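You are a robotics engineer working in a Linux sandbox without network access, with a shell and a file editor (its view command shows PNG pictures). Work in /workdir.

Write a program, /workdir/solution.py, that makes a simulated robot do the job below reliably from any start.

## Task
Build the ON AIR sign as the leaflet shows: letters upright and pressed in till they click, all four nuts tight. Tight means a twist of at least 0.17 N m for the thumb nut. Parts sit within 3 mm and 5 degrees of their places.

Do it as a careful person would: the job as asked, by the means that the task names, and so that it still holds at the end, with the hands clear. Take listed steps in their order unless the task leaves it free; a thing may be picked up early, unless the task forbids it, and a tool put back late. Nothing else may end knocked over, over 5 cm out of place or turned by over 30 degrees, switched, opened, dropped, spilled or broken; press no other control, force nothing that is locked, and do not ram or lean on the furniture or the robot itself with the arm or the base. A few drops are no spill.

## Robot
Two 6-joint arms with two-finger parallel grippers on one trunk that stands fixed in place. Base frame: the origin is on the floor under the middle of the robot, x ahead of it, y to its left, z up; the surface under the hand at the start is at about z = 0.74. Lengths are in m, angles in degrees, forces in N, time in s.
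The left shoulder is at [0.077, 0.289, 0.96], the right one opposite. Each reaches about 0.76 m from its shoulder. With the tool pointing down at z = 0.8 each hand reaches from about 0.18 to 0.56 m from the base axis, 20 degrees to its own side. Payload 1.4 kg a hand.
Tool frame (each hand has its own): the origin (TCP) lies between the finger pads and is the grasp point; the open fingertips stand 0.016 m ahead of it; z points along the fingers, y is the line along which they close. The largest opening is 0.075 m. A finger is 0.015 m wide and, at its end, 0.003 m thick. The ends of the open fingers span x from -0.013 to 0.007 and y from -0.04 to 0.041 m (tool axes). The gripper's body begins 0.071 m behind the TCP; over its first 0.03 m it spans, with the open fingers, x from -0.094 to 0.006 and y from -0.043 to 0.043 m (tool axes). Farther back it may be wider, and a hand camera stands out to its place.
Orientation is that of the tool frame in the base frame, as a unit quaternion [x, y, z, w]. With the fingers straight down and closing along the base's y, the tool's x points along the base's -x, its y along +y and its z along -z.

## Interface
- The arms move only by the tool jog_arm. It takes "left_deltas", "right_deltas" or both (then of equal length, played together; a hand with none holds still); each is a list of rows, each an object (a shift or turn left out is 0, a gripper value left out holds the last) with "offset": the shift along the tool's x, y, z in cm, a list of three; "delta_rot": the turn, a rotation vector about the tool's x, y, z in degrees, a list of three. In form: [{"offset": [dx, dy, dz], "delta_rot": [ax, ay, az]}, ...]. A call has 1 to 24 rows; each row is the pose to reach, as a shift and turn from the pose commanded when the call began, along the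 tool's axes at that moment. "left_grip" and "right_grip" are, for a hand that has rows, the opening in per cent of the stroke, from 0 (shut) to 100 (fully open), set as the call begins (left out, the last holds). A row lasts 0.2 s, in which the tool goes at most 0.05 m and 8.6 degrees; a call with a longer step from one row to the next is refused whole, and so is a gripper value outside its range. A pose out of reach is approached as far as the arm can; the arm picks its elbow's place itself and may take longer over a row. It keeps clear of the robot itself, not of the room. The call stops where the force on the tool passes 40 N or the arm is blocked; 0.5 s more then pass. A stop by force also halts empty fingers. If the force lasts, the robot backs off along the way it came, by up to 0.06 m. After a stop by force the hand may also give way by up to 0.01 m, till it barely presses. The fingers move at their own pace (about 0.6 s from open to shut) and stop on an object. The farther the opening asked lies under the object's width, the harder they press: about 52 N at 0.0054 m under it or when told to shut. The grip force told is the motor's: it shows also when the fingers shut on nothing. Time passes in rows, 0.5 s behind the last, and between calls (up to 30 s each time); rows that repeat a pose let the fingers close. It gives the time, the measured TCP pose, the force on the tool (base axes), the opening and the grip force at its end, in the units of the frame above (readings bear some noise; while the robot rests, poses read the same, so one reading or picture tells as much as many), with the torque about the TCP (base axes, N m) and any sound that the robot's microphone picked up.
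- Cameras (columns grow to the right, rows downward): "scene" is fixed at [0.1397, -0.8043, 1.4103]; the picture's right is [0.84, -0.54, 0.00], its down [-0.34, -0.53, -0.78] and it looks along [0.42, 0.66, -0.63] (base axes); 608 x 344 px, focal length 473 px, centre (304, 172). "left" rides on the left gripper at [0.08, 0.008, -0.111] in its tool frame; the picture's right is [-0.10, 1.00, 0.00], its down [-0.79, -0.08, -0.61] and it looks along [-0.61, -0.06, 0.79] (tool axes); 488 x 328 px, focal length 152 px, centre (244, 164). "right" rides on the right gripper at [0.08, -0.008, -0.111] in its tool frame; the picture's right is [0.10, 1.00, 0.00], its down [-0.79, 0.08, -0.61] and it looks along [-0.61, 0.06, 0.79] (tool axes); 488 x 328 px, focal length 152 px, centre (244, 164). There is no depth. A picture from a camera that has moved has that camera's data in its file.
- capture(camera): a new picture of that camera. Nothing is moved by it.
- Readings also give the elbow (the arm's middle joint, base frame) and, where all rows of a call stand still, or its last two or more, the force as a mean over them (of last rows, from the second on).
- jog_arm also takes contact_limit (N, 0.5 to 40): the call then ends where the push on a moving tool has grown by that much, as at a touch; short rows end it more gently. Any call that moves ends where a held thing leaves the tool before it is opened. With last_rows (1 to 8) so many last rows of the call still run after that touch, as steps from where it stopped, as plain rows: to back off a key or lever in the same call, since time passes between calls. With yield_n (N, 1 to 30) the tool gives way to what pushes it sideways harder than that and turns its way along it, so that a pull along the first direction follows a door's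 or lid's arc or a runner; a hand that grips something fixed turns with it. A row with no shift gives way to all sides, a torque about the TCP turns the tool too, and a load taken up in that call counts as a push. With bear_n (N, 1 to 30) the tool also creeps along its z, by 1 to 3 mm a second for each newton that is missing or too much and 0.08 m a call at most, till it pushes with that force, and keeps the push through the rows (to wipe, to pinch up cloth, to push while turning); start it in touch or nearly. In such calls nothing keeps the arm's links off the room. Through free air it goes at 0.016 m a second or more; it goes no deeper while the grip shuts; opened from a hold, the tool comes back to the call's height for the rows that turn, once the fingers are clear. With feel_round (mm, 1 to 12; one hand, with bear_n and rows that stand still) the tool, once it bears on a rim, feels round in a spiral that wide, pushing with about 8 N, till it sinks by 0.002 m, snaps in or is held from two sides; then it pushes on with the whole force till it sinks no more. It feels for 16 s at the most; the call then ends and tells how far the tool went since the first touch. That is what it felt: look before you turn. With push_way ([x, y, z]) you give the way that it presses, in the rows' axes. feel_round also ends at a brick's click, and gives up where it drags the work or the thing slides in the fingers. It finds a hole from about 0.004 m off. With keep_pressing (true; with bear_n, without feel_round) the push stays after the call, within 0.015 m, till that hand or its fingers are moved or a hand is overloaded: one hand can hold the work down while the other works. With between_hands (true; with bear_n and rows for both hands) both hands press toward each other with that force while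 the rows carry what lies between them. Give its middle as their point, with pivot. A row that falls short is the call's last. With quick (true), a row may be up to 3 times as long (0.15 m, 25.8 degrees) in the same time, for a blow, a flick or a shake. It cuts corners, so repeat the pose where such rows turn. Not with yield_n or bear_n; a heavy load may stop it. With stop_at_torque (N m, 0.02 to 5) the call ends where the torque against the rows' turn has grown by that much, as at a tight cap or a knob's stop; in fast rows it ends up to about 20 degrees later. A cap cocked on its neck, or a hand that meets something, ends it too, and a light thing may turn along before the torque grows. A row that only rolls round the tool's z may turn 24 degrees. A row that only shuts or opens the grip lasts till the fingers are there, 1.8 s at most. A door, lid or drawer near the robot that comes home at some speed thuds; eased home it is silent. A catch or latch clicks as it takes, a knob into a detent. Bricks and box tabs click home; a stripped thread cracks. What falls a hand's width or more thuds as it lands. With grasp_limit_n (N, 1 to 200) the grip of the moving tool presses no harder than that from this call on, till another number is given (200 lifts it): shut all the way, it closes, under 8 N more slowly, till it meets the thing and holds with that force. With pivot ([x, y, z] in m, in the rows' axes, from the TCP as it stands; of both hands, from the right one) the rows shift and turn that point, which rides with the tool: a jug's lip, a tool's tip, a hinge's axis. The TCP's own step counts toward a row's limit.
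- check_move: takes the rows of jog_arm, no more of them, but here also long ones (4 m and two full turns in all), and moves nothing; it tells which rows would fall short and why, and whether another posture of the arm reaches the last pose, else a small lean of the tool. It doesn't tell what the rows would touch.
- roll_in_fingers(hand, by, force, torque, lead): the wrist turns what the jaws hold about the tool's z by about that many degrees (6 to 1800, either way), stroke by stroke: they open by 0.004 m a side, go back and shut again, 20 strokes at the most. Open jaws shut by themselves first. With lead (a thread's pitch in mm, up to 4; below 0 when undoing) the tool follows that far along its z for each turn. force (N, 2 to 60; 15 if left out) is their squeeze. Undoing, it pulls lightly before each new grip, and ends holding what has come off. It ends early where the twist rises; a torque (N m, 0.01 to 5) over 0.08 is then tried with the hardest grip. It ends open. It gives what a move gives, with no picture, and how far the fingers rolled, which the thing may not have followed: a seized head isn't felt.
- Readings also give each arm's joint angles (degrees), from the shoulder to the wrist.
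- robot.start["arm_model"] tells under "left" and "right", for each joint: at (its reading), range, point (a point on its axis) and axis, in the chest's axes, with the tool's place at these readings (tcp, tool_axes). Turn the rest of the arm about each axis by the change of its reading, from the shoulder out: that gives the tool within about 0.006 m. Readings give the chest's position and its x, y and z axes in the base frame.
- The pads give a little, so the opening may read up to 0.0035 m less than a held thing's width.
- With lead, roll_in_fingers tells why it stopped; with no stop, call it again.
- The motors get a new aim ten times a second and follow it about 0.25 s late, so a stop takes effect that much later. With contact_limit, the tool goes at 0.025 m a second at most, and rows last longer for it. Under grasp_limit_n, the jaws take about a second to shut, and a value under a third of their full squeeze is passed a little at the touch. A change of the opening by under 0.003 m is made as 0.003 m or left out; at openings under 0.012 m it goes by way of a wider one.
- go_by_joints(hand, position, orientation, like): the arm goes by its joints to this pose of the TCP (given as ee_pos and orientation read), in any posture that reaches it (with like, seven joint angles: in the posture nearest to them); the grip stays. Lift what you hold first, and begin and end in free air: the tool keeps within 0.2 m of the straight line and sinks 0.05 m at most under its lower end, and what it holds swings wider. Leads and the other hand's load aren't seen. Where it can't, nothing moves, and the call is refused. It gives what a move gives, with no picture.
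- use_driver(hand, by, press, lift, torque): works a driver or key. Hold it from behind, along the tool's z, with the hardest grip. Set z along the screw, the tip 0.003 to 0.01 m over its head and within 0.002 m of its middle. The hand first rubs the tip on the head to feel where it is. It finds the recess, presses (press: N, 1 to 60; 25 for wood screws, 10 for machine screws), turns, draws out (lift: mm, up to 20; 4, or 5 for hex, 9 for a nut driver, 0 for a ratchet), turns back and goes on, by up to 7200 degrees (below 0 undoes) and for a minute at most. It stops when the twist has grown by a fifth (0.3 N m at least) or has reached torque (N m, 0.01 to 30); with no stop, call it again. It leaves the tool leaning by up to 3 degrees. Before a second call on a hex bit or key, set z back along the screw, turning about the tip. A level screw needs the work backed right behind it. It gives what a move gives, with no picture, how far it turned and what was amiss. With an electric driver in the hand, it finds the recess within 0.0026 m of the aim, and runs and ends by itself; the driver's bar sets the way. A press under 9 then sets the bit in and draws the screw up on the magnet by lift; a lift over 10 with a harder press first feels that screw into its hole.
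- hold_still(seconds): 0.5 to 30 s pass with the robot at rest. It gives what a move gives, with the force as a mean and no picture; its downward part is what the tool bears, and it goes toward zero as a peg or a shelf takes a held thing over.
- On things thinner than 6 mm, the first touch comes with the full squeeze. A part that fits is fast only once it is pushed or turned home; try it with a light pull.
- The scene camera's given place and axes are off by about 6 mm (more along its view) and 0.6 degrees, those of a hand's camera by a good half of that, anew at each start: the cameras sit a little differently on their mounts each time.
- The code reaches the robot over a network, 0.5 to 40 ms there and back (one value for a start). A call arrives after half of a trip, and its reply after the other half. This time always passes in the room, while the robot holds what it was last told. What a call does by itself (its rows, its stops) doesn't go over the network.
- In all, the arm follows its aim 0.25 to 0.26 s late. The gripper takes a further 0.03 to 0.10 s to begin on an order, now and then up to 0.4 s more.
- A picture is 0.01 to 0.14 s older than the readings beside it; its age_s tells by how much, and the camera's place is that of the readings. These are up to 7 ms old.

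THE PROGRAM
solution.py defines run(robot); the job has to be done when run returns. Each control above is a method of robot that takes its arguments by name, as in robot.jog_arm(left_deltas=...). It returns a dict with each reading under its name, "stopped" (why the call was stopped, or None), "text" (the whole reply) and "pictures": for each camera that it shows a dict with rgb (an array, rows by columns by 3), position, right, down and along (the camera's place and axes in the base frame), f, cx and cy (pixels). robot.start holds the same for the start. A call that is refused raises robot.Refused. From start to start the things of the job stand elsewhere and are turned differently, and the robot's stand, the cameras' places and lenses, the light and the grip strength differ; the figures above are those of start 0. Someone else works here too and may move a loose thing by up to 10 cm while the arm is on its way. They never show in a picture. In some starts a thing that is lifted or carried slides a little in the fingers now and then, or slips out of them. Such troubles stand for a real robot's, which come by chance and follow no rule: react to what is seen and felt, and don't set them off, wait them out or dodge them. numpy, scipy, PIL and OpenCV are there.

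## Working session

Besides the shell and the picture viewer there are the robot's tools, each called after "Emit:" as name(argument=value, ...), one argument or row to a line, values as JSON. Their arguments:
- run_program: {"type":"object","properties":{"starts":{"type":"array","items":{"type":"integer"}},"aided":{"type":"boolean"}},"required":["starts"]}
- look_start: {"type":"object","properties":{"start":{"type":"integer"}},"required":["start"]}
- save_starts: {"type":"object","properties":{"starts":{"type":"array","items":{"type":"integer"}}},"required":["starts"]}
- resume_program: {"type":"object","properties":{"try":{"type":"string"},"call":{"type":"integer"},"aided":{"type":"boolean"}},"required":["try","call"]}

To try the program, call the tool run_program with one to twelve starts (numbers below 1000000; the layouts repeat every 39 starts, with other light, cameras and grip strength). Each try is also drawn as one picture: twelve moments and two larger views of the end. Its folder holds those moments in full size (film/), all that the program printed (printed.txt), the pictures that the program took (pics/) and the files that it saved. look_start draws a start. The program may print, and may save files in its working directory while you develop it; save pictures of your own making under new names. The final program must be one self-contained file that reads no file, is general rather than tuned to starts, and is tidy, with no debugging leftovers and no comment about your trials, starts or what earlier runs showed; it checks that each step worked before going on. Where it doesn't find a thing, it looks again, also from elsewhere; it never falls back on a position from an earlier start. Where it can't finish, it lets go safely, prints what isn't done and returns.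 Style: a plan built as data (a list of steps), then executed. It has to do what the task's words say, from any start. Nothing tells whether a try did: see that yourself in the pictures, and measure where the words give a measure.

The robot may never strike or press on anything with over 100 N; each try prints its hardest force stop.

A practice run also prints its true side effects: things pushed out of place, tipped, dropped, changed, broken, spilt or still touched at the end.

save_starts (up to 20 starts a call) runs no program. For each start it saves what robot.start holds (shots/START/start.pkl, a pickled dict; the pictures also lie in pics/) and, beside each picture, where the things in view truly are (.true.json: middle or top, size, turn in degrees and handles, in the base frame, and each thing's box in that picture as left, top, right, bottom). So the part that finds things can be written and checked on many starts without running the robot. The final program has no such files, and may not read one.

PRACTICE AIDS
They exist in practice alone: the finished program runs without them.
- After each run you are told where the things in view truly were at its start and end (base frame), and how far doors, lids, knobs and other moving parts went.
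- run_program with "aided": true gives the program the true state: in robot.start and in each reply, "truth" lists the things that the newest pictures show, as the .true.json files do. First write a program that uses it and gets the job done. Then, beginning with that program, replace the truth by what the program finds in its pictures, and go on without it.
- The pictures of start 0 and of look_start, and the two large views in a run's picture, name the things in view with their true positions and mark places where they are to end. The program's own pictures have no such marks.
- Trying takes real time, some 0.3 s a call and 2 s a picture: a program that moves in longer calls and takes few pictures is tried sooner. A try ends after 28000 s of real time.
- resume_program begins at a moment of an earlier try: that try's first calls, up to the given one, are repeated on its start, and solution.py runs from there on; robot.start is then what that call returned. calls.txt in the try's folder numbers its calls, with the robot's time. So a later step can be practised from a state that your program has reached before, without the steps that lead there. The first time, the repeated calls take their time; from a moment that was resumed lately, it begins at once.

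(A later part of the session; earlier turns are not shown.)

```bash
cd /workdir; ls; wc -l src/*
```

```text
D.pkl
FE.pkl
R.pkl
S.pkl
W8.pkl
W8b.pkl
__pycache__
a1.py
build.py
c0.py
c1.py
c2.py
c3.py
c4.py
c5.py
c6.py
c7.py
c8.py
c9.py
cal_054_start21.pkl
cal_059_start11.pkl
cal_059_start14.pkl
cal_059_start15.pkl
cal_059_start2.pkl
cal_059_start5.pkl
cal_059_start7.pkl
cal_059_start8.pkl
cal_059_start9.pkl
cl.sh
core.py
dbg.py
dev.py
ds.py
e1.py
e10.py
e11.py
e12.py
e2.py
e3.py
e4.py
e5.py
e6.py
e7.py
e8.py
e9.py
ed.py
f1.py
g0.py
g1.py
g2.py
g3.py
g4.py
g5.py
g6.py
hl.sh
k0.py
kin.py
lay.py
lg.sh
mkshots.py
mont.py
n1.py
n2.py
pic.py
pics
pk.py
pk2.py
q1.py
q2.py
q3.py
q4.py
r1.py
r2.py
r3.py
r4.py
r5.py
rp.py
runs
s0.py
shots
sim.py
sl.sh
sol_071.py
solution.py
src
src_052
src_054
src_059
src_062
src_065
src_068
src_069
src_070
src_071
st.sh
start0
t1.py
t10.py
t2.py
t3.py
t4.py
t5.py
t6.py
t7.py
t8.py
t9.py
tab.py
tv.py
u1.py
u2.py
u3.py
u4.py
u5.py
u6.py
v
w1.py
w10.py
w11.py
w12.py
w13.py
w2.py
w3.py
w4.py
w5.py
w6.py
w7.py
w8.log
w8.py
w8b.py
w9.py
w9b.py
x1.py
x2.py
x3.py
x4.py
x5.py
x6.py
x7.py
x8.py
x9.py
xc.py
xl.py
xr.py
xs.py
y1.py
z1.py
z10.py
z11.py
z12.py
z13.py
z14.py
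z15.py
z16.py
z17.py
z18.py
z19.py
z2.py
z20.py
z21.py
z22.py
z23.py
z24.py
z25.py
z26.py
z27.py
z28.py
z29.py
z3.py
z30.py
z31.py
z32.py
z33.py
z34.py
z35.py
z36.py
z37.py
z38.py
z39.py
z4.py
z40.py
z41.py
z42.py
z43.py
z44.py
z45.py
z46.py
z47.py
z48.py
z49.py
z5.py
z50.py
z51.py
z52.py
z53.py
z54.py
z6.py
z7.py
z8.py
z9.py
   285 src/a_geometry.py
   537 src/b_vision.py
   142 src/b_vision2.py
   320 src/c_arm.py
   246 src/d_bench.py
   176 src/e_route.py
   636 src/f_hands.py
   277 src/g_cover.py
    55 src/h_steps.py
    81 src/i_nuts.py
    43 src/z_plan.py
  2798 total
```

```bash
cd /workdir; cat src/e_route.py src/f_hands.py
```

```text
# ---------------------------------------------------------------------------------------------
# Keeping the arms clear of things, and choosing how to hold a part
# ---------------------------------------------------------------------------------------------

def finger_balls():
    """Balls (x, y, z, radius) over a finger, with y counted outward from its gripping face."""
    balls = []
    for z, back, thickness in ((17, -4, 3), (9, -11, 3.6), (1, -18, 5), (-8, -26, 7.5), (-18, -35, 10),
                               (-30, -47, 15), (-42, -64, 20), (-55, -87, 22)):
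        for x in np.linspace(back, 6, min(int((6 - back) / 9) + 2, 8)):
            balls += [(x, y, z, 1.5 + 0.05 * (17 - z)) for y in (0, thickness)]
    return np.array(balls) / 1000


FINGER_BALLS = finger_balls()
HAND_BALLS = np.array([(x, y, z, 12) for x in (-88, -66, -44, -22, 0) for y in (-36, -12, 12, 36) for z in (-76, -94)] +
                      [(-44, 0, z, 36) for z in (-115, -140, -166)] +
                      [(10, 0, -125, 16), (35, 0, -122, 16), (58, 0, -120, 16), (85, 0, -117, 27)]) / 1000
HULL_BALLS = np.array([(-15, 0, -20, 45), (-44, 0, -86, 65), (-44, 0, -150, 42), (20, 0, -122, 30), (85, 0, -117, 42)]) / 1000
FINGER_FACE = FINGER_BALLS[FINGER_BALLS[:, 1] == 0, :3]
LIMB_RADIUS = 0.04
FINGER_SKIM, LEAST_LIFT = 0.003, 0.0035
SLAB = box_corners((-0.2, -0.45, 0.80), (0.17, 0.45, 0.865))


def arm_balls(arm, joints, opening):
    """Balls over the fingers, the hand and the links at each of several postures, as centres and radii."""
    tool = arm.true_pose(joints)
    ideal, links = forward(arm.side, joints)
    shoulder, elbow, pitch, yaw = np.moveaxis(carry(tool @ inverse(ideal), links), 1, 0)
    motor = np.cross(pitch - yaw, turn(Z, -arm.side * joints[:, 0])[:, :3, 1])
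    hand = np.vstack([np.c_[on_finger(FINGER_BALLS[:, :3], sign, opening), FINGER_BALLS[:, 3]] for sign in (-1, 1)] + [HAND_BALLS])
    limbs = [yaw - 0.55 * motor] + [pitch + share * (elbow - pitch) for share in (0, 0.2, 0.4, 0.6, 0.8, 1)]
    centres = np.concatenate([carry(tool, hand[:, :3]), np.stack(limbs, axis=1)], axis=1)
    return centres, np.r_[hand[:, 3], np.full(len(limbs), LIMB_RADIUS)], np.linspace(shoulder, elbow, 6, axis=1)


def clearance(arm, joints, opening, obstacles, other, other_joints, load=None):
    """The least gap at each posture between the arm (with the points of its load, in the tool frame) and
    the table, the obstacles and the rest of the robot. Gaps over 0.02 m are not told apart."""
    centres, radii, upper_arm = arm_balls(arm, joints, opening)
    limbs, bulky = radii == LIMB_RADIUS, (radii > 0.015) & (radii < LIMB_RADIUS)
    hull, neighbour = (np.concatenate([carry(each.true_pose(postures), HULL_BALLS[:, :3]), balls[:, limbs]], axis=1) for each, postures, balls in
                       ((arm, joints, centres), (other, other_joints[None], arm_balls(other, other_joints[None], 0)[0])))
    sizes = np.r_[HULL_BALLS[:, 3], radii[limbs]]
    gaps = np.minimum((norm(hull[:, :, None] - neighbour) - sizes[:, None] - sizes).min(axis=(1, 2)) - 0.01,
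                      (norm(centres[:, bulky, None] - upper_arm[:, None]).min(axis=2) - radii[bulky]).min(axis=1) - 0.05)
    centres[:, radii < 0.01, 2] += FINGER_SKIM
    if load is not None:
        centres, radii = np.concatenate([centres, carry(arm.true_pose(joints), load)], axis=1), np.r_[radii, np.zeros(len(load))]
    lowest = centres[..., 2] - radii
    gaps = np.minimum(gaps, lowest.min(axis=1) - TABLE).clip(max=0.02)

    def keep_off(corners, rows, columns, local):
        outside = np.maximum(corners[0] - local, local - corners[-1])
        np.minimum.at(gaps, rows, norm(outside.clip(0)) + outside.max(axis=1).clip(max=0) - radii[columns])

    for pose, corners in obstacles:
        low, high = carry(pose, corners).min(axis=0) - 0.02, carry(pose, corners).max(axis=0) + 0.02
        rows, columns = np.nonzero((lowest < high[2]) & (centres[..., 0] + radii > low[0]) & (centres[..., 0] - radii < high[0]))
        keep_off(corners, rows, columns, carry(inverse(pose), centres[rows, columns]))
    as_read = carry(forward(arm.side, joints)[0] @ inverse(arm.true_pose(joints)), centres)
    rows, columns = np.nonzero(as_read[..., 0] - radii < SLAB[-1, 0] + 0.02)
    keep_off(SLAB, rows, columns, as_read[rows, columns])
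    return gaps


def surface_points(corners, spacing=0.012):
    """Points over a box."""
    axes = [np.linspace(a, b, int((b - a) / spacing) + 2) for a, b in zip(corners[0], corners[-1])]
    return np.array(list(itertools.product(*axes)))


def route(arm, goal, gaps_at):
    """The lowest clear way to a posture: up, across and down. None if there is none."""
    best, best_margin = None, -0.008
    clear = arm.tool[2, 3] + 0.02 * (gaps_at(arm.joints[None])[0] < 0.006)
    for level in TABLE + np.array([0.045, 0.065, 0.085, 0.11, 0.135, 0.16, 0.19, 0.22]):
        up, down = arm.way_up(arm.joints, max(level, clear)), arm.way_up(goal, level)[::-1]
        across = np.linspace(up[-1], down[0], 2 + int(np.abs(down[0] - up[-1]).max() / 1.5))
        path = np.vstack([up, across, down])
        places = place_of(forward(arm.side, path)[0])
        gaps, gone = gaps_at(path), np.r_[0, np.cumsum(norm(np.diff(places, axis=0)))]
        wanted = np.minimum(gaps[0] + 0.2 * (gone - 0.04).clip(0), gaps[-1] + 0.2 * (gone[-1] - gone - 0.04).clip(0))
        margin = (gaps - (wanted - 0.002).clip(max=0.016)).min()
        if margin > best_margin + 0.001:
            best, best_margin = np.vstack([up[2::2], up[-1], down[0], down[::-2][::-1]]), margin
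        if margin >= 0:
            break
    return best


@dataclass(frozen=True, eq=False)
class Hold:
    """A way to hold a part: the tool's pose in the part's frame, the part's width between the fingers,
    the tool's pitch, and the height of the fingertips above the part's foot."""
    pose: np.ndarray
    width: float
    pitch: float
    lift: float


PITCHES = (0, -5, 5, -10, 10, -17, 17, -25, 25, -33, 33, -40, 40, 46, 49)


def holds_of(kind):
    lift = {"sleeve": 0.006, "nut": LEAST_LIFT}.get(kind, 0.0075)
    sides = [(0, 2 * RINGS[kind].radius)] if kind in RINGS else [(0, 0.052), (180, 0.052), (90, 0.042), (270, 0.042)]
    holds = []
    for (yaw, width), pitch in itertools.product(sides, PITCHES):
        pose = turn(Z, yaw) @ turn(Y, -pitch) @ DOWN @ shift(z=-0.011)
        holds.append(Hold(shift(z=lift - carry(pose, FINGER_FACE)[:, 2].min()) @ pose, width, pitch, lift))
    return holds


def holds_on_stray(kind, pose):
    """The holds on a part that has fallen into a pose. A ring is taken from above with the fingers closing level."""
    if kind not in RINGS:
        return holds_of(kind)
    ring, axis = RINGS[kind], pose[:3, Z]
    sides = [(yaw, 2 * ring.radius, ring.waist) for yaw in range(0, 360, 15 if abs(axis[Z]) > 0.95 else 180)]
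    sides += [(yaw, ring.height, 0) for yaw in (90, 270) if abs(axis[Z]) < 0.3]
    holds = []
    for (yaw, width, low), hold in itertools.product(sides, holds_of(kind)):
        x, y, _ = carry(pose, (0, 0, (low + ring.height) / 2))
        foot = shift(x, y, ring.lowest(pose) + LEAST_LIFT - hold.lift) @ turn(Z, yaw + np.degrees(np.arctan2(axis[Y], axis[X])))
        holds.append(Hold(inverse(pose) @ foot @ hold.pose, width, hold.pitch, LEAST_LIFT))
    return holds


def tumble_of(kind, poses):
    """How far parts are from upright; a sleeve may stand on either end."""
    lean = lean_of(poses)
    return np.minimum(lean, 180 - lean) if kind == "sleeve" else lean


def unrest(kind, poses):
    """The cost of letting parts go in these poses: high unless they come to stand upright, infinite where they would topple."""
    tumble = tumble_of(kind, poses)
    tilt = np.abs(wrapped(tumble, 90))
    return np.where(tilt < 16, (tumble - wrapped(tumble, 90)) / 5 + tilt / 4, np.inf)


def presses():
    """Tool poses that put the lowest point of the shut fingertips at the origin."""
    heading, tilt, roll = np.array(list(itertools.product(range(-90, 91, 10), range(0, 66, 7), range(-135, 136, 15)))).T
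    poses = (turn(Z, heading) @ turn(Y, -tilt) @ turn(Z, roll) @ DOWN)[(tilt > 0) | (heading == 0)]
    tips = carry(poses, FINGER_FACE[:5])
    weights = special.softmax(-tips[..., 2:] / 0.001, axis=1)
    poses[:, :3, 3] = -(tips * weights).sum(axis=1)
    return poses


PRESSES = presses()
PRESS_TILTS = 180 - lean_of(PRESSES)
SHUT_TIPS = box_corners((-0.004, -0.003, 0.016), (0.006, 0.003, 0.017))
SWEEP_GAP = 0.006


def drag_poses(kind, inward):
    """Sets of tool poses from a part's foot, each with their costs. The shut fingertips rest among the tubes of a tile, if need
    be a little `inward` of its middle. They would slide on a ring, so their flat side stands beside it, just off the table."""
    if kind in POCKETS:
        inward = inward[:2] / norm(inward[:2])
        return [(shift(*nearer * inward, TUBE_HEIGHT) @ PRESSES, PRESS_TILTS / 30 + 500 * nearer) for nearer in (0, 0.006, 0.012)]
    heading, tilt, roll = np.array(list(itertools.product(range(-90, 91, 5), range(35, 61, 5), (-90, 90)))).T
    tools = turn(Z, heading) @ turn(Y, -tilt) @ turn(Z, roll) @ DOWN @ shift(-0.006 - SWEEP_GAP - RINGS[kind].radius, 0, -0.006)
    tools[:, Z, 3] -= carry(tools, SHUT_TIPS)[..., Z].min(axis=1)
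    return [(shift(z=lift) @ tools, 500 * (lift - 0.004)) for lift in (0.004, 0.007)]


def twins_of(kind):
    """The turns that leave a part looking the same."""
    return turn(Z, np.arange(0, 360, 15 if kind in RINGS else 180 if kind in SAME_UPSIDE_DOWN else 360))


# ---------------------------------------------------------------------------------------------
# Looking round, travelling, picking up and putting down
# ---------------------------------------------------------------------------------------------

# Where the left tool goes to look round, as x, y, z, yaw and outward tilt. The first is its place of rest.
LOOKOUTS = [(0.28, 0.42, 0.93, 0, 0), (0.46, 0.44, 0.92, 30, 10), (0.58, 0.32, 0.92, -10, 30),
            (0.52, 0.10, 0.93, -20, 20), (0.40, 0.10, 0.92, -90, 0), (0.36, 0.08, 0.93, 0, 5)]
PICK_ROOM, RELEASE_ROOM = 0.018, 0.005
HOVER = 0.04
SETTING_PITCH = 17
GRIP_FORCE, DRAG_FORCE = 35, 2.5
PECKS = 24


def lookout_pose(arm, x, y, z, yaw, tilt):
    return shift(x, arm.side * y, z) @ turn(Z, arm.side * yaw) @ turn(Y, -tilt) @ DOWN


def lookout(arm, *place):
    return arm.joints_for(lookout_pose(arm, *place))


@dataclass(eq=False)
class Load:
    """A part in the fingers. Its pose in the tool frame is `pose` as last seen, and `felt` as told by touch.
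    `laying` holds the angles at which the cover is to be let down."""
    kind: str
    pose: np.ndarray
    width: float
    felt: np.ndarray = None
    laying: tuple = ()


class Search:
    """Where a seat may lie from where it is seen, along the tool's x and y, given the pecks that missed it."""
    SPOTS = np.mgrid[-0.0048:0.005:0.0004, -0.0036:0.004:0.0004].reshape(2, -1).T
    CATCHES = np.exp(-0.5 * (norm(SPOTS[:, None] - SPOTS) / 0.0008) ** 2)

    def __init__(self):
        self.chances = (1 + norm(self.SPOTS / (0.002, 0.0012)) ** 2) ** -2.5
        self.drift = np.zeros(2)

    @property
    def aim(self):
        """The likeliest spot, less what the arm tends to land off its aim."""
        return self.SPOTS[np.argmax(self.CATCHES @ self.chances)] - self.drift

    def missed(self, landing):
        self.drift = self.drift + 0.35 * np.clip(landing - self.aim - self.drift, -0.002, 0.002)
        self.chances = self.chances * (1 - 0.75 * special.ndtr((0.0009 - norm(self.SPOTS - landing)) / 0.0003))


class Hands:
    def __init__(self, robot):
        self.robot = robot
        self.arms = [Arm(robot, name) for name in SIDES]
        self.bench = Bench(self.arms)
        self.mishaps = []

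    def other(self, arm):
        return self.arms[1 - self.arms.index(arm)]

    @property
    def clicked(self):
        """Whether the letter now being fitted has been heard to click home."""
        return len(self.bench.letters) < len(POCKETS) and any(arm.heard_click for arm in self.arms)

    def lookouts(self, arm):
        """The postures from which an arm looks round, slightly different ones after each mishap."""
        random = np.random.default_rng(len(self.mishaps))
        for place in LOOKOUTS:
            joints = lookout(arm, *(place + random.uniform(-1, 1, 5) * (0.04, 0.05, 0, 25, 5)))
            fit = self.mishaps and strain(joints) < 3 and (self.bench.leaflet is None or self.gaps(arm, joints[None], STROKE)[0] > 0.018)
            yield joints if fit else lookout(arm, *place)

    def survey(self):
        """Looks round with both hands, calibrates the arms on the case and finds everything."""
        bench, views = self.bench, {}
        for arm in self.arms:
            arm.follow([lookout(arm, *LOOKOUTS[0])], opening=STROKE)
        for arm in self.arms:
            views[arm] = []
            for joints in self.lookouts(arm):
                arm.follow([joints])
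                views[arm].append(arm.picture())
            arm.learn_mount(views[arm])
            fits = [(find_case(arm.aim_view(view), 1), view) for view in views[arm][3:]]
            if not any(fit for fit, _ in fits):
                raise Setback("the case is not to be seen")
            fit, first = max((pair for pair in fits if pair[0]), key=lambda pair: pair[0].agreed.sum())
            if bench.case is None:
                bench.calibration.loosen_case(0, 0, fit.pose)
            bench.calibration.update(arm, first, fit)
            bench.case = bench.calibration.case
            for view in views[arm][::-1]:
                if view is not first:
                    bench.see_case(arm, arm.aim_view(view))
            case = bench.case @ turn(Z, 180 * (bench.case[1, 0] * arm.side < 0))
            for reach, yaw, tilt in ((0.04, -60, 10), (0.12, 50, 10), (0.08, 0, 5)):
                x, y, _ = carry(case, (reach, 0, 0))
                for back in np.arange(0, 0.2, 0.02):
                    joints = lookout(arm, x + 0.02 - back, y * arm.side, 0.885, yaw, tilt + 100 * back)
                    if strain(joints) < 3:
                        arm.follow([joints])
                        views[arm].append(arm.picture())
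                        bench.see_case(arm, views[arm][-1])
                        break
            arm.follow([lookout(arm, *LOOKOUTS[0])])
        views = [arm.aim_view(view) for arm in self.arms for view in views[arm]]
        if not bench.see_stand(views):
            raise Setback("the cover is not to be seen")
        bench.leaflet = find_leaflet(views, bench.stand[0, 3])
        bench.see_table(views)
        for view in views:
            bench.see_parts(view)
        for kind in RINGS:
            bench.decoys[kind] = [(spot, score / 2) for spot, score in bench.ring_spots(views, kind)[1]]
        bench.surveyed = True

    def look_round(self):
        """Looks at the case, the stand and the parts afresh."""
        views = []
< truncated lines 301-553 >
...t and the case in it, and returns it with the case's pose."""
        view = arm.picture()
        if arm.load and arm.load.kind != "cover":
            self.gauge(arm, view)
        case = self.bench.see_case(arm, view, self.hiding(arm, view))
        return view, self.bench.case if case is None else case

    @staticmethod
    def hiding(arm, view):
        return [carry(view.tool @ arm.load.pose, shape_of(arm.load.kind))] if arm.load else []

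    def gauge(self, arm, view):
        """Measures where the held part sits in the fingers."""
        load = arm.load
        if not arm.holds_load():
            raise Setback(f"the {load.kind} is not in the fingers")
        start, closing = view.tool @ load.felt, np.abs(load.felt[1, :3]) > 0.7
        sigma = np.where(closing, 0.0005, (0.003, 0.003, 0.0003))
        if load.kind in RINGS:
            faces_camera = carry(inverse(start), place_of(view.camera))[Z] > 0.03
            painting = fit_ring(view, load.kind, start, sigma, view.gripper, -0.001) if faces_camera else None
            pose = painting and painting.pose
        else:
            pose = fit_tile(view, load.kind, start, spread(sigma, 0.7), np.zeros_like(view.gripper))
        if pose is not None:
            load.pose = inverse(view.tool) @ pose

    def find(self, arm, part, tool_for, opening):
        """Hovers over a part until a picture shows it where it was thought to be; returns that picture."""
        for _ in range(4):
            self.travel(arm, self.hover(arm, tool_for()), opening)
            before, sightings = part.pose, part.sightings
            view = self.look(arm)[0]
            self.bench.see_parts(view, forget=False)
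            if part.sightings == sightings:
                view = self.look(self.watch(carry(part.pose, shape_of(part.kind)), [arm]))[0]
                self.bench.see_parts(view)
                if part.sightings <= 1:
                    break
                self.travel(arm, self.hover(arm, tool_for()))
            if flat_gap(before, part.pose) < 0.008:
                return view
        raise Setback(f"the {part.kind} is not where it was")

    def pick(self, arm, part, hold):
        """Takes a loose part up from the table."""
        view = self.find(arm, part, lambda: self.twin_for(arm, part, hold) @ hold.pose, hold.width + PICK_ROOM)
        twins = part.pose @ twins_of(part.kind)
        if part.kind in RINGS:
            twins = shift(*place_of(part.pose)) @ turn(Z, [yaw_of(arm.tool @ inverse(hold.pose))])
        self.seize(arm, part, twins[np.argmax(twins[:, :2, 0] @ (arm.tool @ inverse(hold.pose))[:2, 0])], hold, view)

    def seize(self, arm, part, pose, hold, view, deepest=-1.0):
        """Feels for the ground beside a part, corrects the pose that a view gave it by that, and takes it."""
        descent = Descent(arm, shift(z=-hold.lift) @ pose @ hold.pose)
        rise = descent.touch(0.004, deepest)
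        if rise > 0.008:
            raise Setback(f"a finger came down on something beside the {part.kind}")
        sight = carry(pose, (0, 0, shape_of(part.kind)[-1, 2])) - place_of(view.camera)
        self.take(descent, part, shift(*(sight * rise * (rise > deepest) / sight[2])) @ pose, hold)

    def take(self, descent, part, pose, hold):
        """Comes down on a part that is known to have a pose, and shuts the fingers on it."""
        arm, descent.goal = descent.arm, pose @ hold.pose
        if not descent.alight((0.0025, 0.0012)):
            raise Setback("the arm does not come to its place")
        arm.grip(0, GRIP_FORCE)
        self.bench.loose.remove(part)
        felt = frame(inverse(hold.pose)[:3, :3], place_of(inverse(arm.tool) @ pose) * (1, 0, 1))
        arm.load = Load(part.kind, felt, hold.width, felt)
        self.look(arm)

    def release(self, arm, room=RELEASE_ROOM):
        """Opens the fingers and lifts them clear."""
        arm.grip(arm.load.width + room)
        arm.load = None
        arm.rise(0.03)

    def put_down(self, arm, tool):
        """Sets the held part on the table, with the tool at about a pose."""
        self.travel(arm, self.hover(arm, tool, 0.02))
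        self.look(arm)
        Descent(arm, tool).touch(0.005)
        part = Part(arm.load.kind, arm.tool @ arm.load.pose, sightings=2)
        arm.glide(arm.tool)
        part.astray = tumble_of(part.kind, part.pose) > 45
        if not part.astray:
            part.pose = shift(*part.middle[:2], TABLE) @ turn(Z, yaw_of(part.pose))
        self.bench.loose.append(part)
        self.release(arm, PICK_ROOM)

    def lower(self, arm, seat, lip):
        """Feels the lip above a seat with the held part set askew, then pecks until the part has gone past it.
        Returns the descent whose goal is on the lip."""
        load = arm.load

        def goal_for(case, offset):
            return case @ shift(z=lip) @ seat @ offset @ inverse(load.pose)

        def levelled(height):
            """The lip's height as felt, unless that is so far off that the part must sit otherwise in the fingers."""
            if abs(height) < 0.0025:
                return height
            load.felt = inverse(arm.tool) @ shift(z=-height) @ arm.tool @ load.felt
            return 0.0

        askew = shift(y=0.005) if load.kind in RINGS else turn(Z, 9)
        self.travel(arm, self.hover(arm, goal_for(self.bench.case, askew), 0.018))
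        descent = Descent(arm, goal_for(self.look(arm)[1], askew), carry(load.pose, shape_of(load.kind)[::2] * 0.5))
        level, past = descent.touch(0.002, -0.008), -min(0.55 * lip, 0.006)
        if level < -0.008:
            return descent
        search, level = Search(), levelled(level)
        for _ in range(PECKS):
            descent.go(0.012)
            goal, axes = goal_for(self.look(arm)[1], shift()), arm.tool[:2, :2]
            descent.goal = shift(*(axes @ search.aim), level) @ goal
            height = descent.touch(0.0015, past)
            if height < past or self.clicked:
                return descent
            if height > 0.0025 and load.kind in RINGS:
                level = levelled(level + height)
            search.missed((carry(arm.tool, descent.points) - carry(goal, descent.points)).mean(axis=0)[:2] @ axes)
        raise Setback(f"the {load.kind} does not go onto its place")

    def direct_ways(self, part, place, holds):
        """The cheapest way for each arm to take a part to a place, as (cost, arm, hold, the place's twin)."""
        ways = []
        for arm in self.arms:
            costs, twins = self.grasp_costs(arm, place, part.kind, holds, RELEASE_ROOM, part)
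            outward = (place_of(place) - foot_of(arm.side))[:2]
            beyond = shift(*(0.008 * outward / norm(outward))) @ twins @ np.array([hold.pose for hold in holds])
            costs = costs + [abs(hold.pitch) / 10 for hold in holds] + 10 * np.isinf(strain(arm.joints_for(beyond)))
            useful = np.flatnonzero(np.isfinite(costs))
            if len(useful):
                costs = costs[useful] + self.grasp_costs(arm, part.pose, part.kind, [holds[i] for i in useful], PICK_ROOM, part)[0]
                best = useful[costs.argmin()]
                ways.append((costs.min(), arm, holds[best], twins[best]))
        return min(ways, key=lambda way: way[0], default=(np.inf, None, None, None))

    def relay_way(self, part, place, holds):
        """The cheapest way to take a part to a free spot from which an arm can take it on to a place."""
        spots = self.bench.bare[self.bench.room_at(self.bench.bare, part) > 0.045]
        giver, taker = (min(self.arms, key=lambda arm: norm((place_of(pose) - foot_of(arm.side))[:2])) for pose in (part.pose, place))
        reaches = np.array([norm(spots - foot_of(arm.side)[:2]) for arm in (giver, taker)])
        effort = (30 * (reaches - 0.43).clip(0) + 30 * (0.25 - reaches).clip(0)).sum(axis=0) + norm(spots - part.pose[:2, 3]) + norm(spots - place[:2, 3])
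        ways = []
        for _ in range(6):
            spot = spots[effort.argmin()]
            effort = effort + 100 * (norm(spots - spot) < 0.05)
            for yaw in (0,) if part.kind in RINGS else range(0, 360, 45):
                pose = shift(*spot, TABLE) @ turn(Z, yaw)
                cost, *way = self.direct_ways(part, pose, holds_of(part.kind))
                if np.isfinite(cost):
                    before, part.pose = part.pose, pose
                    ways.append((cost + min(self.direct_ways(part, place, holds)[0], 50), *way))
                    part.pose = before
            if any(way[0] < 8 for way in ways):
                break
        return min(ways, key=lambda way: way[0], default=(np.inf, None, None, None))

    def drags(self, arm, part):
        """Some ways for an arm to move a part with its shut fingertips: their cost, the tool's pose from the
        part's foot, and the part's shift."""
        foot = place_of(part.pose)
        for tools, efforts in drag_poses(part.kind, foot_of(arm.side) - foot):
            costs = self.press_costs(arm, shift(*foot) @ tools, part) + efforts
            usable = np.argsort(costs)[:min(np.isfinite(costs).sum(), 120)]
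            for index in usable[::len(usable) // (40 if part.kind in RINGS else 15) + 1]:
                headings = tools[index, None, :3, X] if part.kind in RINGS else circle(1, 0, 16)
                shifts = headings[:, None] * np.arange(0, 0.23, 0.015)[:, None]
                room = self.bench.room_at((foot + shifts)[..., :2], part) - radius_of(part.kind)
                free = np.logical_and.accumulate(room >= min(room[0, 0], 0.006), axis=1)
                along_way = np.full(free.shape, np.inf)
                along_way[free] = self.press_costs(arm, np.array([shift(*foot + by) for by in shifts[free]]) @ tools[index], part)
                along_way = np.maximum.accumulate(along_way, axis=1) + costs[index] + 30 * norm(shifts)
                useful = np.isfinite(along_way) & (norm(shifts) > 0.02)
                yield from ((cost, tools[index], by) for cost, by in zip(along_way[useful], shifts[useful]))

    def drag_way(self, part):
        """How to move a part toward a spot where it can be pinched: the cost, then the arm, the tool's pose and
        the shift. The cost is high if no such spot is reached, and infinite if the part cannot be moved."""
        ways = {}
        for way in sorted(((cost, arm, *rest) for arm in self.arms for cost, *rest in self.drags(arm, part)), key=lambda way: way[0]):
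            ways.setdefault(tuple(way[3].round(3)), way)
        for way in ways.values():
            pose = shift(*way[3]) @ part.pose
            if any(self.grasp_costs(arm, pose, part.kind, holds_of(part.kind), PICK_ROOM + 0.012, part)[0].min() < 3
                   for arm in (self.arms if part.kind in RINGS else way[1:2])):
                return way
        feet = np.array([foot_of(arm.side) for arm in self.arms])
        cost, *way = min(ways.values(), key=lambda way: norm(place_of(part.pose) + way[3] - feet).min(), default=[np.inf])
        return cost + 20, *way

    def drag(self, part, arm, tool, by):
        """Draws a tile along under the shut fingertips, or sweeps a ring along with their flat side."""
        self.find(arm, part, lambda: shift(*place_of(part.pose)) @ tool, 0.0)
        Descent(arm, shift(*place_of(part.pose)) @ tool).touch(0.003)
        lift, gap, force = (carry(tool, SHUT_TIPS)[:, Z].min(), SWEEP_GAP, 0) if part.kind in RINGS else (0, 0, DRAG_FORCE)
        start, push = shift(z=lift) @ arm.tool, arm.give_under(np.array([0, 0, -force]), place_of(part.pose))
        path = np.vstack([arm.joints, arm.line(shift(*by * (1 + gap / norm(by))) @ start, start)])
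        path = path[np.logical_and.accumulate(joint_room(path) > -OVERREACH)]
        arm.send(path[1:] + np.sign(np.diff(path, axis=0)) * LAG + push, pace=0.2)
        arm.send([arm.joints])
        gone = (arm.tool - start)[:3, 3] @ by / norm(by)
        part.pose, part.sharpness = shift(*by * (gone - gap) / norm(by)) @ part.pose, 0.0
        arm.rise(HOVER)
        self.bench.see_parts(self.look(arm)[0])

    def reach_cost(self, part):
        """The cost of getting hold of a part, be it after a drag. A sleeve is apt to topple in one."""
        cost = min(self.grasp_costs(arm, part.pose, part.kind, holds_of(part.kind), PICK_ROOM, part)[0].min() for arm in self.arms)
        return cost if np.isfinite(cost) else self.drag_way(part)[0] + (30 if part.kind == "sleeve" else 10)

    def bring_near(self, part):
        """Frees a part that cannot be pinched where it lies, by shifting the cover or by dragging the part."""
        cost, *way = self.drag_way(part)
        if (cost > 20 or part.kind == "sleeve") and make_room(self, lambda: self.reach_cost(part)):
            return
        if not way:
            raise Setback(f"no {part.kind} can be reached")
        self.drag(part, *way)

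    def sure_parts(self, kind):
        """The loose parts of a kind that have been seen twice, after a second look if there are none."""
        while True:
            parts = [part for part in self.bench.loose if part.kind == kind]
            if not parts:
                self.bench.missing.setdefault(kind, [])
                raise Setback(f"no {kind} is to be seen")
            if any(part.sightings > 1 for part in parts):
                return [part for part in parts if part.sightings > 1]
            part = max(parts, key=lambda part: part.sharpness)
            self.bench.see_parts(self.look(self.watch(carry(part.pose, shape_of(kind)), self.arms))[0])
            self.bench.loose = [other for other in self.bench.loose if other is not part or part.sightings > 1]

    def fetch(self, kind, seat):
        """Picks a part of a kind up so that it can go onto a seat. Returns the arm and the seat's twin for it."""
        holds = [hold for hold in holds_of(kind) if abs(hold.pitch) <= SETTING_PITCH]
        for _ in range(10):
            place = self.bench.case @ seat
            parts = sorted(self.sure_parts(kind), key=lambda part: (not part.astray, flat_gap(part.pose, place)))
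            if parts[0].astray:
                self.salvage(parts[0])
                continue
            (cost, arm, hold, twin), part = min(((self.direct_ways(part, place, holds), part) for part in parts), key=lambda pair: pair[0][0])
            for other in parts if cost > 7 else ():
                relay_cost, *relay = self.relay_way(other, place, holds)
                if relay_cost + 3 < cost:
                    self.pick(relay[0], other, relay[1])
                    self.put_down(relay[0], relay[2] @ inverse(relay[0].load.pose))
                    break
            else:
                if not np.isfinite(cost):
                    self.bring_near(part)
                    continue
                twin = inverse(self.bench.case) @ twin
                self.pick(arm, part, hold)
                return arm, twin
        raise Setback(f"the {kind} cannot be brought to its place")
```

```bash
cd /workdir; sed -n 122,380p src/f_hands.py
```

```text
    def look_round(self):
        """Looks at the case, the stand and the parts afresh."""
        views = []
        for arm in self.arms:
            for joints in self.lookouts(arm):
                self.travel(arm, joints)
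                views.append((arm, *self.look(arm)))
            self.rest(arm)
        self.bench.see_studs([(view, case) for _, view, case in views])
        views = [arm.aim_view(view) for arm, view, _ in views]
        if self.bench.cover_in_stand:
            self.bench.see_stand(views)
        self.bench.loose = [part for part in self.bench.loose if not part.doubtful]
        for view in views:
            self.bench.see_parts(view)
        self.bench.see_stray_tiles(views)
        for kind in set(self.bench.missing) & set(RINGS):
            self.bench.see_stray_ring(views, kind)

    def withdraw(self):
        """Sets down what the hands still hold, and takes them to rest, the upper one first."""
        for arm in sorted(self.arms, key=lambda arm: -arm.tool[2, 3]):
            if arm.load and not arm.holds_load():
                self.bench.missing[arm.load.kind].append(arm.tool[:2, 3])
                arm.load = None
            if arm.clamping and not arm.load:
                arm.grip(arm.opening + PICK_ROOM)
            if arm.load and self.clicked:
                self.release(arm)
            arm.rise(min(0.04, TABLE + 0.11 - arm.tool[2, 3]))
            if arm.load and arm.load.kind != "cover":
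                self.set_aside(arm)
            if not arm.load:
                self.rest(arm)

    def recover(self):
        """Notes where the hands were when something went wrong, frees them and looks round."""
        self.mishaps += [(arm, arm.tool) for arm in self.arms]
        if self.bench.leaflet is not None:
            self.withdraw()
            if not any(arm.load for arm in self.arms):
                self.look_round()

    def finish(self):
        """Frees the hands for good: what cannot be set aside is lowered until it is borne, and let go."""
        try:
            self.withdraw()
        finally:
            for arm in [arm for arm in self.arms if arm.load]:
                path = arm.line(shift(z=TABLE - carry(arm.tool @ arm.load.pose, shape_of(arm.load.kind))[:, 2].min()) @ arm.tool)
                arm.follow([arm.joints, *path[joint_room(path) > 0]], contact_limit=8)
                self.release(arm, STROKE)
                self.rest(arm)

    def inspect(self, part, views):
        """Measures a stray part anew, above all in the first of some views."""
        if part.kind in RINGS:
            pose, unexplained = see_tumbled(views, part.kind, part.middle, self.bench.level_at, part.pose[:3, Z] * (not part.doubtful))
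        else:
            pose, unexplained = fit_tile(views[0], part.kind, part.pose, spread(0.008, 8), views[0].gripper, (3, 2, 1.2, 0.6, 0, 0, 0)), 0
        part.pose = part.pose if pose is None else pose
        if pose is None or unexplained > 0.7 or self.bench.at_stud(part.middle):
            self.bench.loose.remove(part)
            raise Setback(f"the fallen {part.kind} is not where it was")

    def salvage_costs(self, part):
        """The holds on a stray part, and for each arm the cost of taking it so and turning it toward upright."""
        holds, settings = holds_on_stray(part.kind, part.pose), turn(Y, -np.array(PITCHES)) @ DOWN
        rests = [unrest(part.kind, settings @ inverse(hold.pose)).min() + abs(hold.pitch) / 10 for hold in holds]
        return holds, np.array([self.hold_costs(arm, part.pose[None], holds, PICK_ROOM, part)[:, 0] + rests for arm in self.arms])

    def salvage_way(self, part, arms):
        holds, costs = self.salvage_costs(part)
        costs[[arm not in arms for arm in self.arms]] = np.inf
        return self.cheapest(costs, holds, f"the fallen {part.kind} cannot be taken")

    def stands(self, part, view):
        """Whether a stray part stands on the table after all, and a view shows it just as it shows the others."""
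        if part.pose[2, 3] > TABLE + 0.004 or lean_of(part.pose) > 6:
            return False
        pose = shift(*part.pose[:2, 3], TABLE) @ turn(Z, yaw_of(part.pose))
        if part.kind in POCKETS or any(flat_gap(pose, seen) < 0.006 for _, seen in find_rings(view, part.kind, view.gripper, [pose])):
            part.pose, part.astray, part.doubtful = pose, False, False
        return not part.astray

    def salvage(self, part):
        """Looks closely at a stray part and, unless it stands on the table after all, takes it and sets it aside."""
        self.bench.missing.setdefault(part.kind, [])
        self.bench.decoys[part.kind].append((part.middle, 0.4))
        views = [self.look(self.watch(carry(part.pose, shape_of(part.kind)), self.arms))[0]]
        self.inspect(part, views)
        if self.stands(part, views[0]):
            self.bench.decoys[part.kind].pop()
            return
        if np.isinf(self.salvage_costs(part)[1]).all():
            make_room(self, lambda: self.salvage_costs(part)[1].min())
        arm, hold = self.salvage_way(part, self.arms)
        self.travel(arm, self.hover(arm, part.pose @ hold.pose), hold.width + PICK_ROOM)
        views.insert(0, self.look(arm)[0])
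        self.inspect(part, views)
        hold = self.salvage_way(part, [arm])[1]
        self.travel(arm, self.hover(arm, part.pose @ hold.pose), hold.width + PICK_ROOM)
        if part.kind in RINGS:
            self.seize(arm, part, part.pose, hold, views[0], -0.007)
        else:
            descent = Descent(arm, part.pose @ hold.pose)
            descent.alight((0.004, 0.004), 0.008)
            self.take(descent, part, part.pose, hold)
        self.set_aside(arm)

    def cheapest(self, costs, choices, failure):
        """The arm and the choice with the least cost, of a row of costs for each arm."""
        if not np.isfinite(np.min(costs)):
            raise Setback(failure)
        side, index = np.unravel_index(np.argmin(costs), np.shape(costs))
        return self.arms[side], choices[index]

    def set_aside(self, arm):
        """Puts the held part down on a free spot near by, as upright as the hand can. If that is not upright,
        the spot lets the hand take it again from either side and turn it on."""
        load, spots = arm.load, self.bench.bare[self.bench.room_at(self.bench.bare) > 0.045]
        spots = spots[np.argsort(norm(spots - arm.tool[:2, 3]))]
        places = (np.array([shift(*spot, TABLE) for spot in np.vstack([spots[:15], spots[15:400:8]])])[:, None] @ twins_of("nut")).reshape(-1, 4, 4)
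        settings = {hold.pitch: hold.pose for hold in holds_of(load.kind)[:len(PITCHES)]}
        rests = {pitch: unrest(load.kind, pose @ load.pose) + abs(pitch) / 10 for pitch, pose in settings.items()}

        def costs_at(pitch):
            return self.costs(arm, places @ settings[pitch], load.width + PICK_ROOM, None, (0.001, 0.005, 8))

        for pitch in sorted((pitch for pitch in PITCHES if np.isfinite(rests[pitch])), key=rests.get):
            costs = costs_at(pitch)
            effort = costs + 10 * norm(places[:, :2, 3] - arm.tool[:2, 3]) + np.abs(arm.joints_for(places @ settings[pitch]) - arm.joints).max(axis=1) / 90
            if tumble_of(load.kind, settings[pitch] @ load.pose) > 45:
                effort += np.minimum(costs_at(min(PITCHES)) + costs_at(max(PITCHES)), 10)
            if costs.min() < 5:
                return self.put_down(arm, places[np.argmin(np.where(costs < 5, effort, np.inf))] @ settings[pitch])
        raise Setback(f"there is no room to put the {load.kind} down")

    def gaps(self, arm, joints, opening, but=None):
        """The clearance of an empty hand at some postures, once the other arm has gone to rest."""
        other = self.other(arm)
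        return clearance(arm, joints, opening, self.bench.obstacles(but), other, lookout(other, *LOOKOUTS[0]))

    def gaps_now(self, arm, joints):
        """The clearance at some postures with both hands as they are."""
        other = self.other(arm)
        points = arm.load and carry(arm.load.pose, surface_points(shape_of(arm.load.kind)))
        held = [(other.tool @ other.load.pose, shape_of(other.load.kind))] if other.load else []
        return clearance(arm, joints, arm.opening, self.bench.obstacles() + held, other, other.joints, points)

    def travel(self, arm, goal, opening=None):
        """Takes an arm to a posture by a clear way. The other one goes to rest first, unless it holds something."""
        if not self.other(arm).load:
            self.rest(self.other(arm))
        if opening is not None and opening < arm.opening - 0.002:
            arm.grip(opening)
        self.go(arm, goal)
        if opening is not None and opening > arm.opening + 0.002:
            arm.grip(opening)

    def go(self, arm, goal):
        path = route(arm, goal, lambda joints: self.gaps_now(arm, joints))
        if path is None:
            raise Setback("no clear way")
        if not arm.follow(path):
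            raise Setback(f"the arm was stopped on its way: {arm.reply['stopped']}")

    def rest(self, arm):
        goal = lookout(arm, *LOOKOUTS[0])
        if np.abs(arm.joints - goal).max() > 5:
            self.go(arm, goal)

    def viewpoint(self, arm, points):
        """The posture from which an arm's camera shows most of some points, and how well (0 if not at all)."""
        x, y = points[:, :2].mean(axis=0)
        places = itertools.product(x + np.array([-0.12, -0.06, 0, 0.06]), y * arm.side + np.array([-0.05, 0.03, 0.11, 0.19, 0.27]),
                                   (0.86, 0.9, 0.94), range(-90, 91, 30), (0, 15, 30))
        joints = arm.joints_for(np.array([lookout_pose(arm, *place) for place in places]))
        joints = joints[strain(joints) < 2]
        if not len(joints):
            return None, 0.0
        cameras = arm.true_pose(joints) @ arm.mount
        local = carry(inverse(cameras), points)
        across, down = np.moveaxis(local[..., :2] / np.maximum(local[..., 2:], 1e-3), -1, 0)
        shown = (np.abs(across) < 1.4) & (down > -0.95) & (down < np.where(np.abs(across) > 0.75, 0.35, -0.2))
        quality = shown * np.minimum((place_of(cameras)[:, None] - points)[..., 2] / norm(local) ** 2, 6) / 6
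        quality /= 1 + self.mishaps_at(arm, arm.true_pose(joints)[:, None], 0.07)
        balls, radii, _ = arm_balls(self.other(arm), self.other(arm).joints[None], self.other(arm).opening)
        best = None, 0.0
        for index in np.argsort(-quality.mean(axis=1)):
            if quality[index].mean() <= best[1]:
                break
            rays = points - place_of(cameras[index])
            offsets = balls[0, radii > 0.004] - place_of(cameras[index])
            shares = np.clip(offsets @ rays.T / norm(rays) ** 2, 0, 1)
            free = (norm(offsets[:, None] - shares[..., None] * rays) > radii[radii > 0.004, None] + 0.005).all(axis=0)
            if (quality[index] * free).mean() > best[1] and self.gaps_now(arm, joints[index, None])[0] > 0.018:
                best = joints[index], (quality[index] * free).mean()
        return best

    def watch(self, points, arms):
        """Sends that one of these arms to look at some points which will see them best, and returns it."""
        (joints, quality), arm = max(((self.viewpoint(arm, points), arm) for arm in arms), key=lambda pair: pair[0][1])
        if not quality:
            raise Setback("there is no place to look from")
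        self.go(arm, joints)
        return arm

    def costs(self, arm, tools, opening, but, tightness):
        """How awkward tool poses are, how tight, and how like those at which something has gone wrong.
        `tightness` gives the least gap, an ample gap, and the cost of having only the least."""
        joints, (least, ample, penalty) = arm.joints_for(tools), tightness
        costs = strain(joints)
        reached = np.isfinite(costs)
        if reached.any():
            gaps = self.gaps(arm, joints[reached], opening, but)
            costs[reached] += np.where(gaps > least, penalty * (ample - gaps).clip(0) / (ample - least), np.inf)
        return costs + 3 * self.mishaps_at(arm, tools, 0.025)

    def mishaps_at(self, arm, tools, reach):
        """How often something has gone wrong with an arm at about each of some tool poses."""
        return sum(1 * (norm(tools[..., :2, 3] - tool[:2, 3]) < reach) * (norm(tools[..., :3, 1] - tool[:3, 1]) < 0.4)
                   for owner, tool in self.mishaps if owner is arm)

    def press_costs(self, arm, tools, but=None):
        return self.costs(arm, tools, 0, but, (0.003, 0.012, 3.6))

    def hold_costs(self, arm, poses, holds, room, but):
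        """The cost of taking each hold on a part in each of some poses."""
        tools = poses[None] @ np.array([hold.pose for hold in holds])[:, None]
        costs, widths = 0.5 * np.minimum(strain(arm.joints_for(shift(z=0.03) @ tools)), 6), np.array([hold.width for hold in holds])
        for width in set(widths):
            costs[widths == width] += self.costs(arm, tools[widths == width], width + room, but, (0.001, 0.005, 8))
        return costs

    def grasp_costs(self, arm, pose, kind, holds, room, but=None):
        """For each hold, the cost of taking it on a part at a pose, and the part's best twin pose for it."""
        twins = pose @ twins_of(kind)
        costs = self.hold_costs(arm, twins, holds, room, but)
        return costs.min(axis=1), twins[costs.argmin(axis=1)]

    def twin_for(self, arm, part, hold):
        """That twin of a part's pose on which an arm best takes a hold."""
        cost, twin = self.grasp_costs(arm, part.pose, part.kind, [hold], PICK_ROOM, part)
        if not np.isfinite(cost[0]):
            raise Setback(f"the {part.kind} cannot be taken so")
        return twin[0]

    def hover(self, arm, tool, height=HOVER):
        joints = arm.joints_for(tool)
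        if joint_room(joints) < -OVERREACH:
            raise Setback("a place is out of reach")
        return arm.way_up(joints, tool[2, 3] + height)[-1]

    def look(self, arm):
        """Takes a picture, measures the held part and the case in it, and returns it with the case's pose."""
        view = arm.picture()
        if arm.load and arm.load.kind != "cover":
            self.gauge(arm, view)
```

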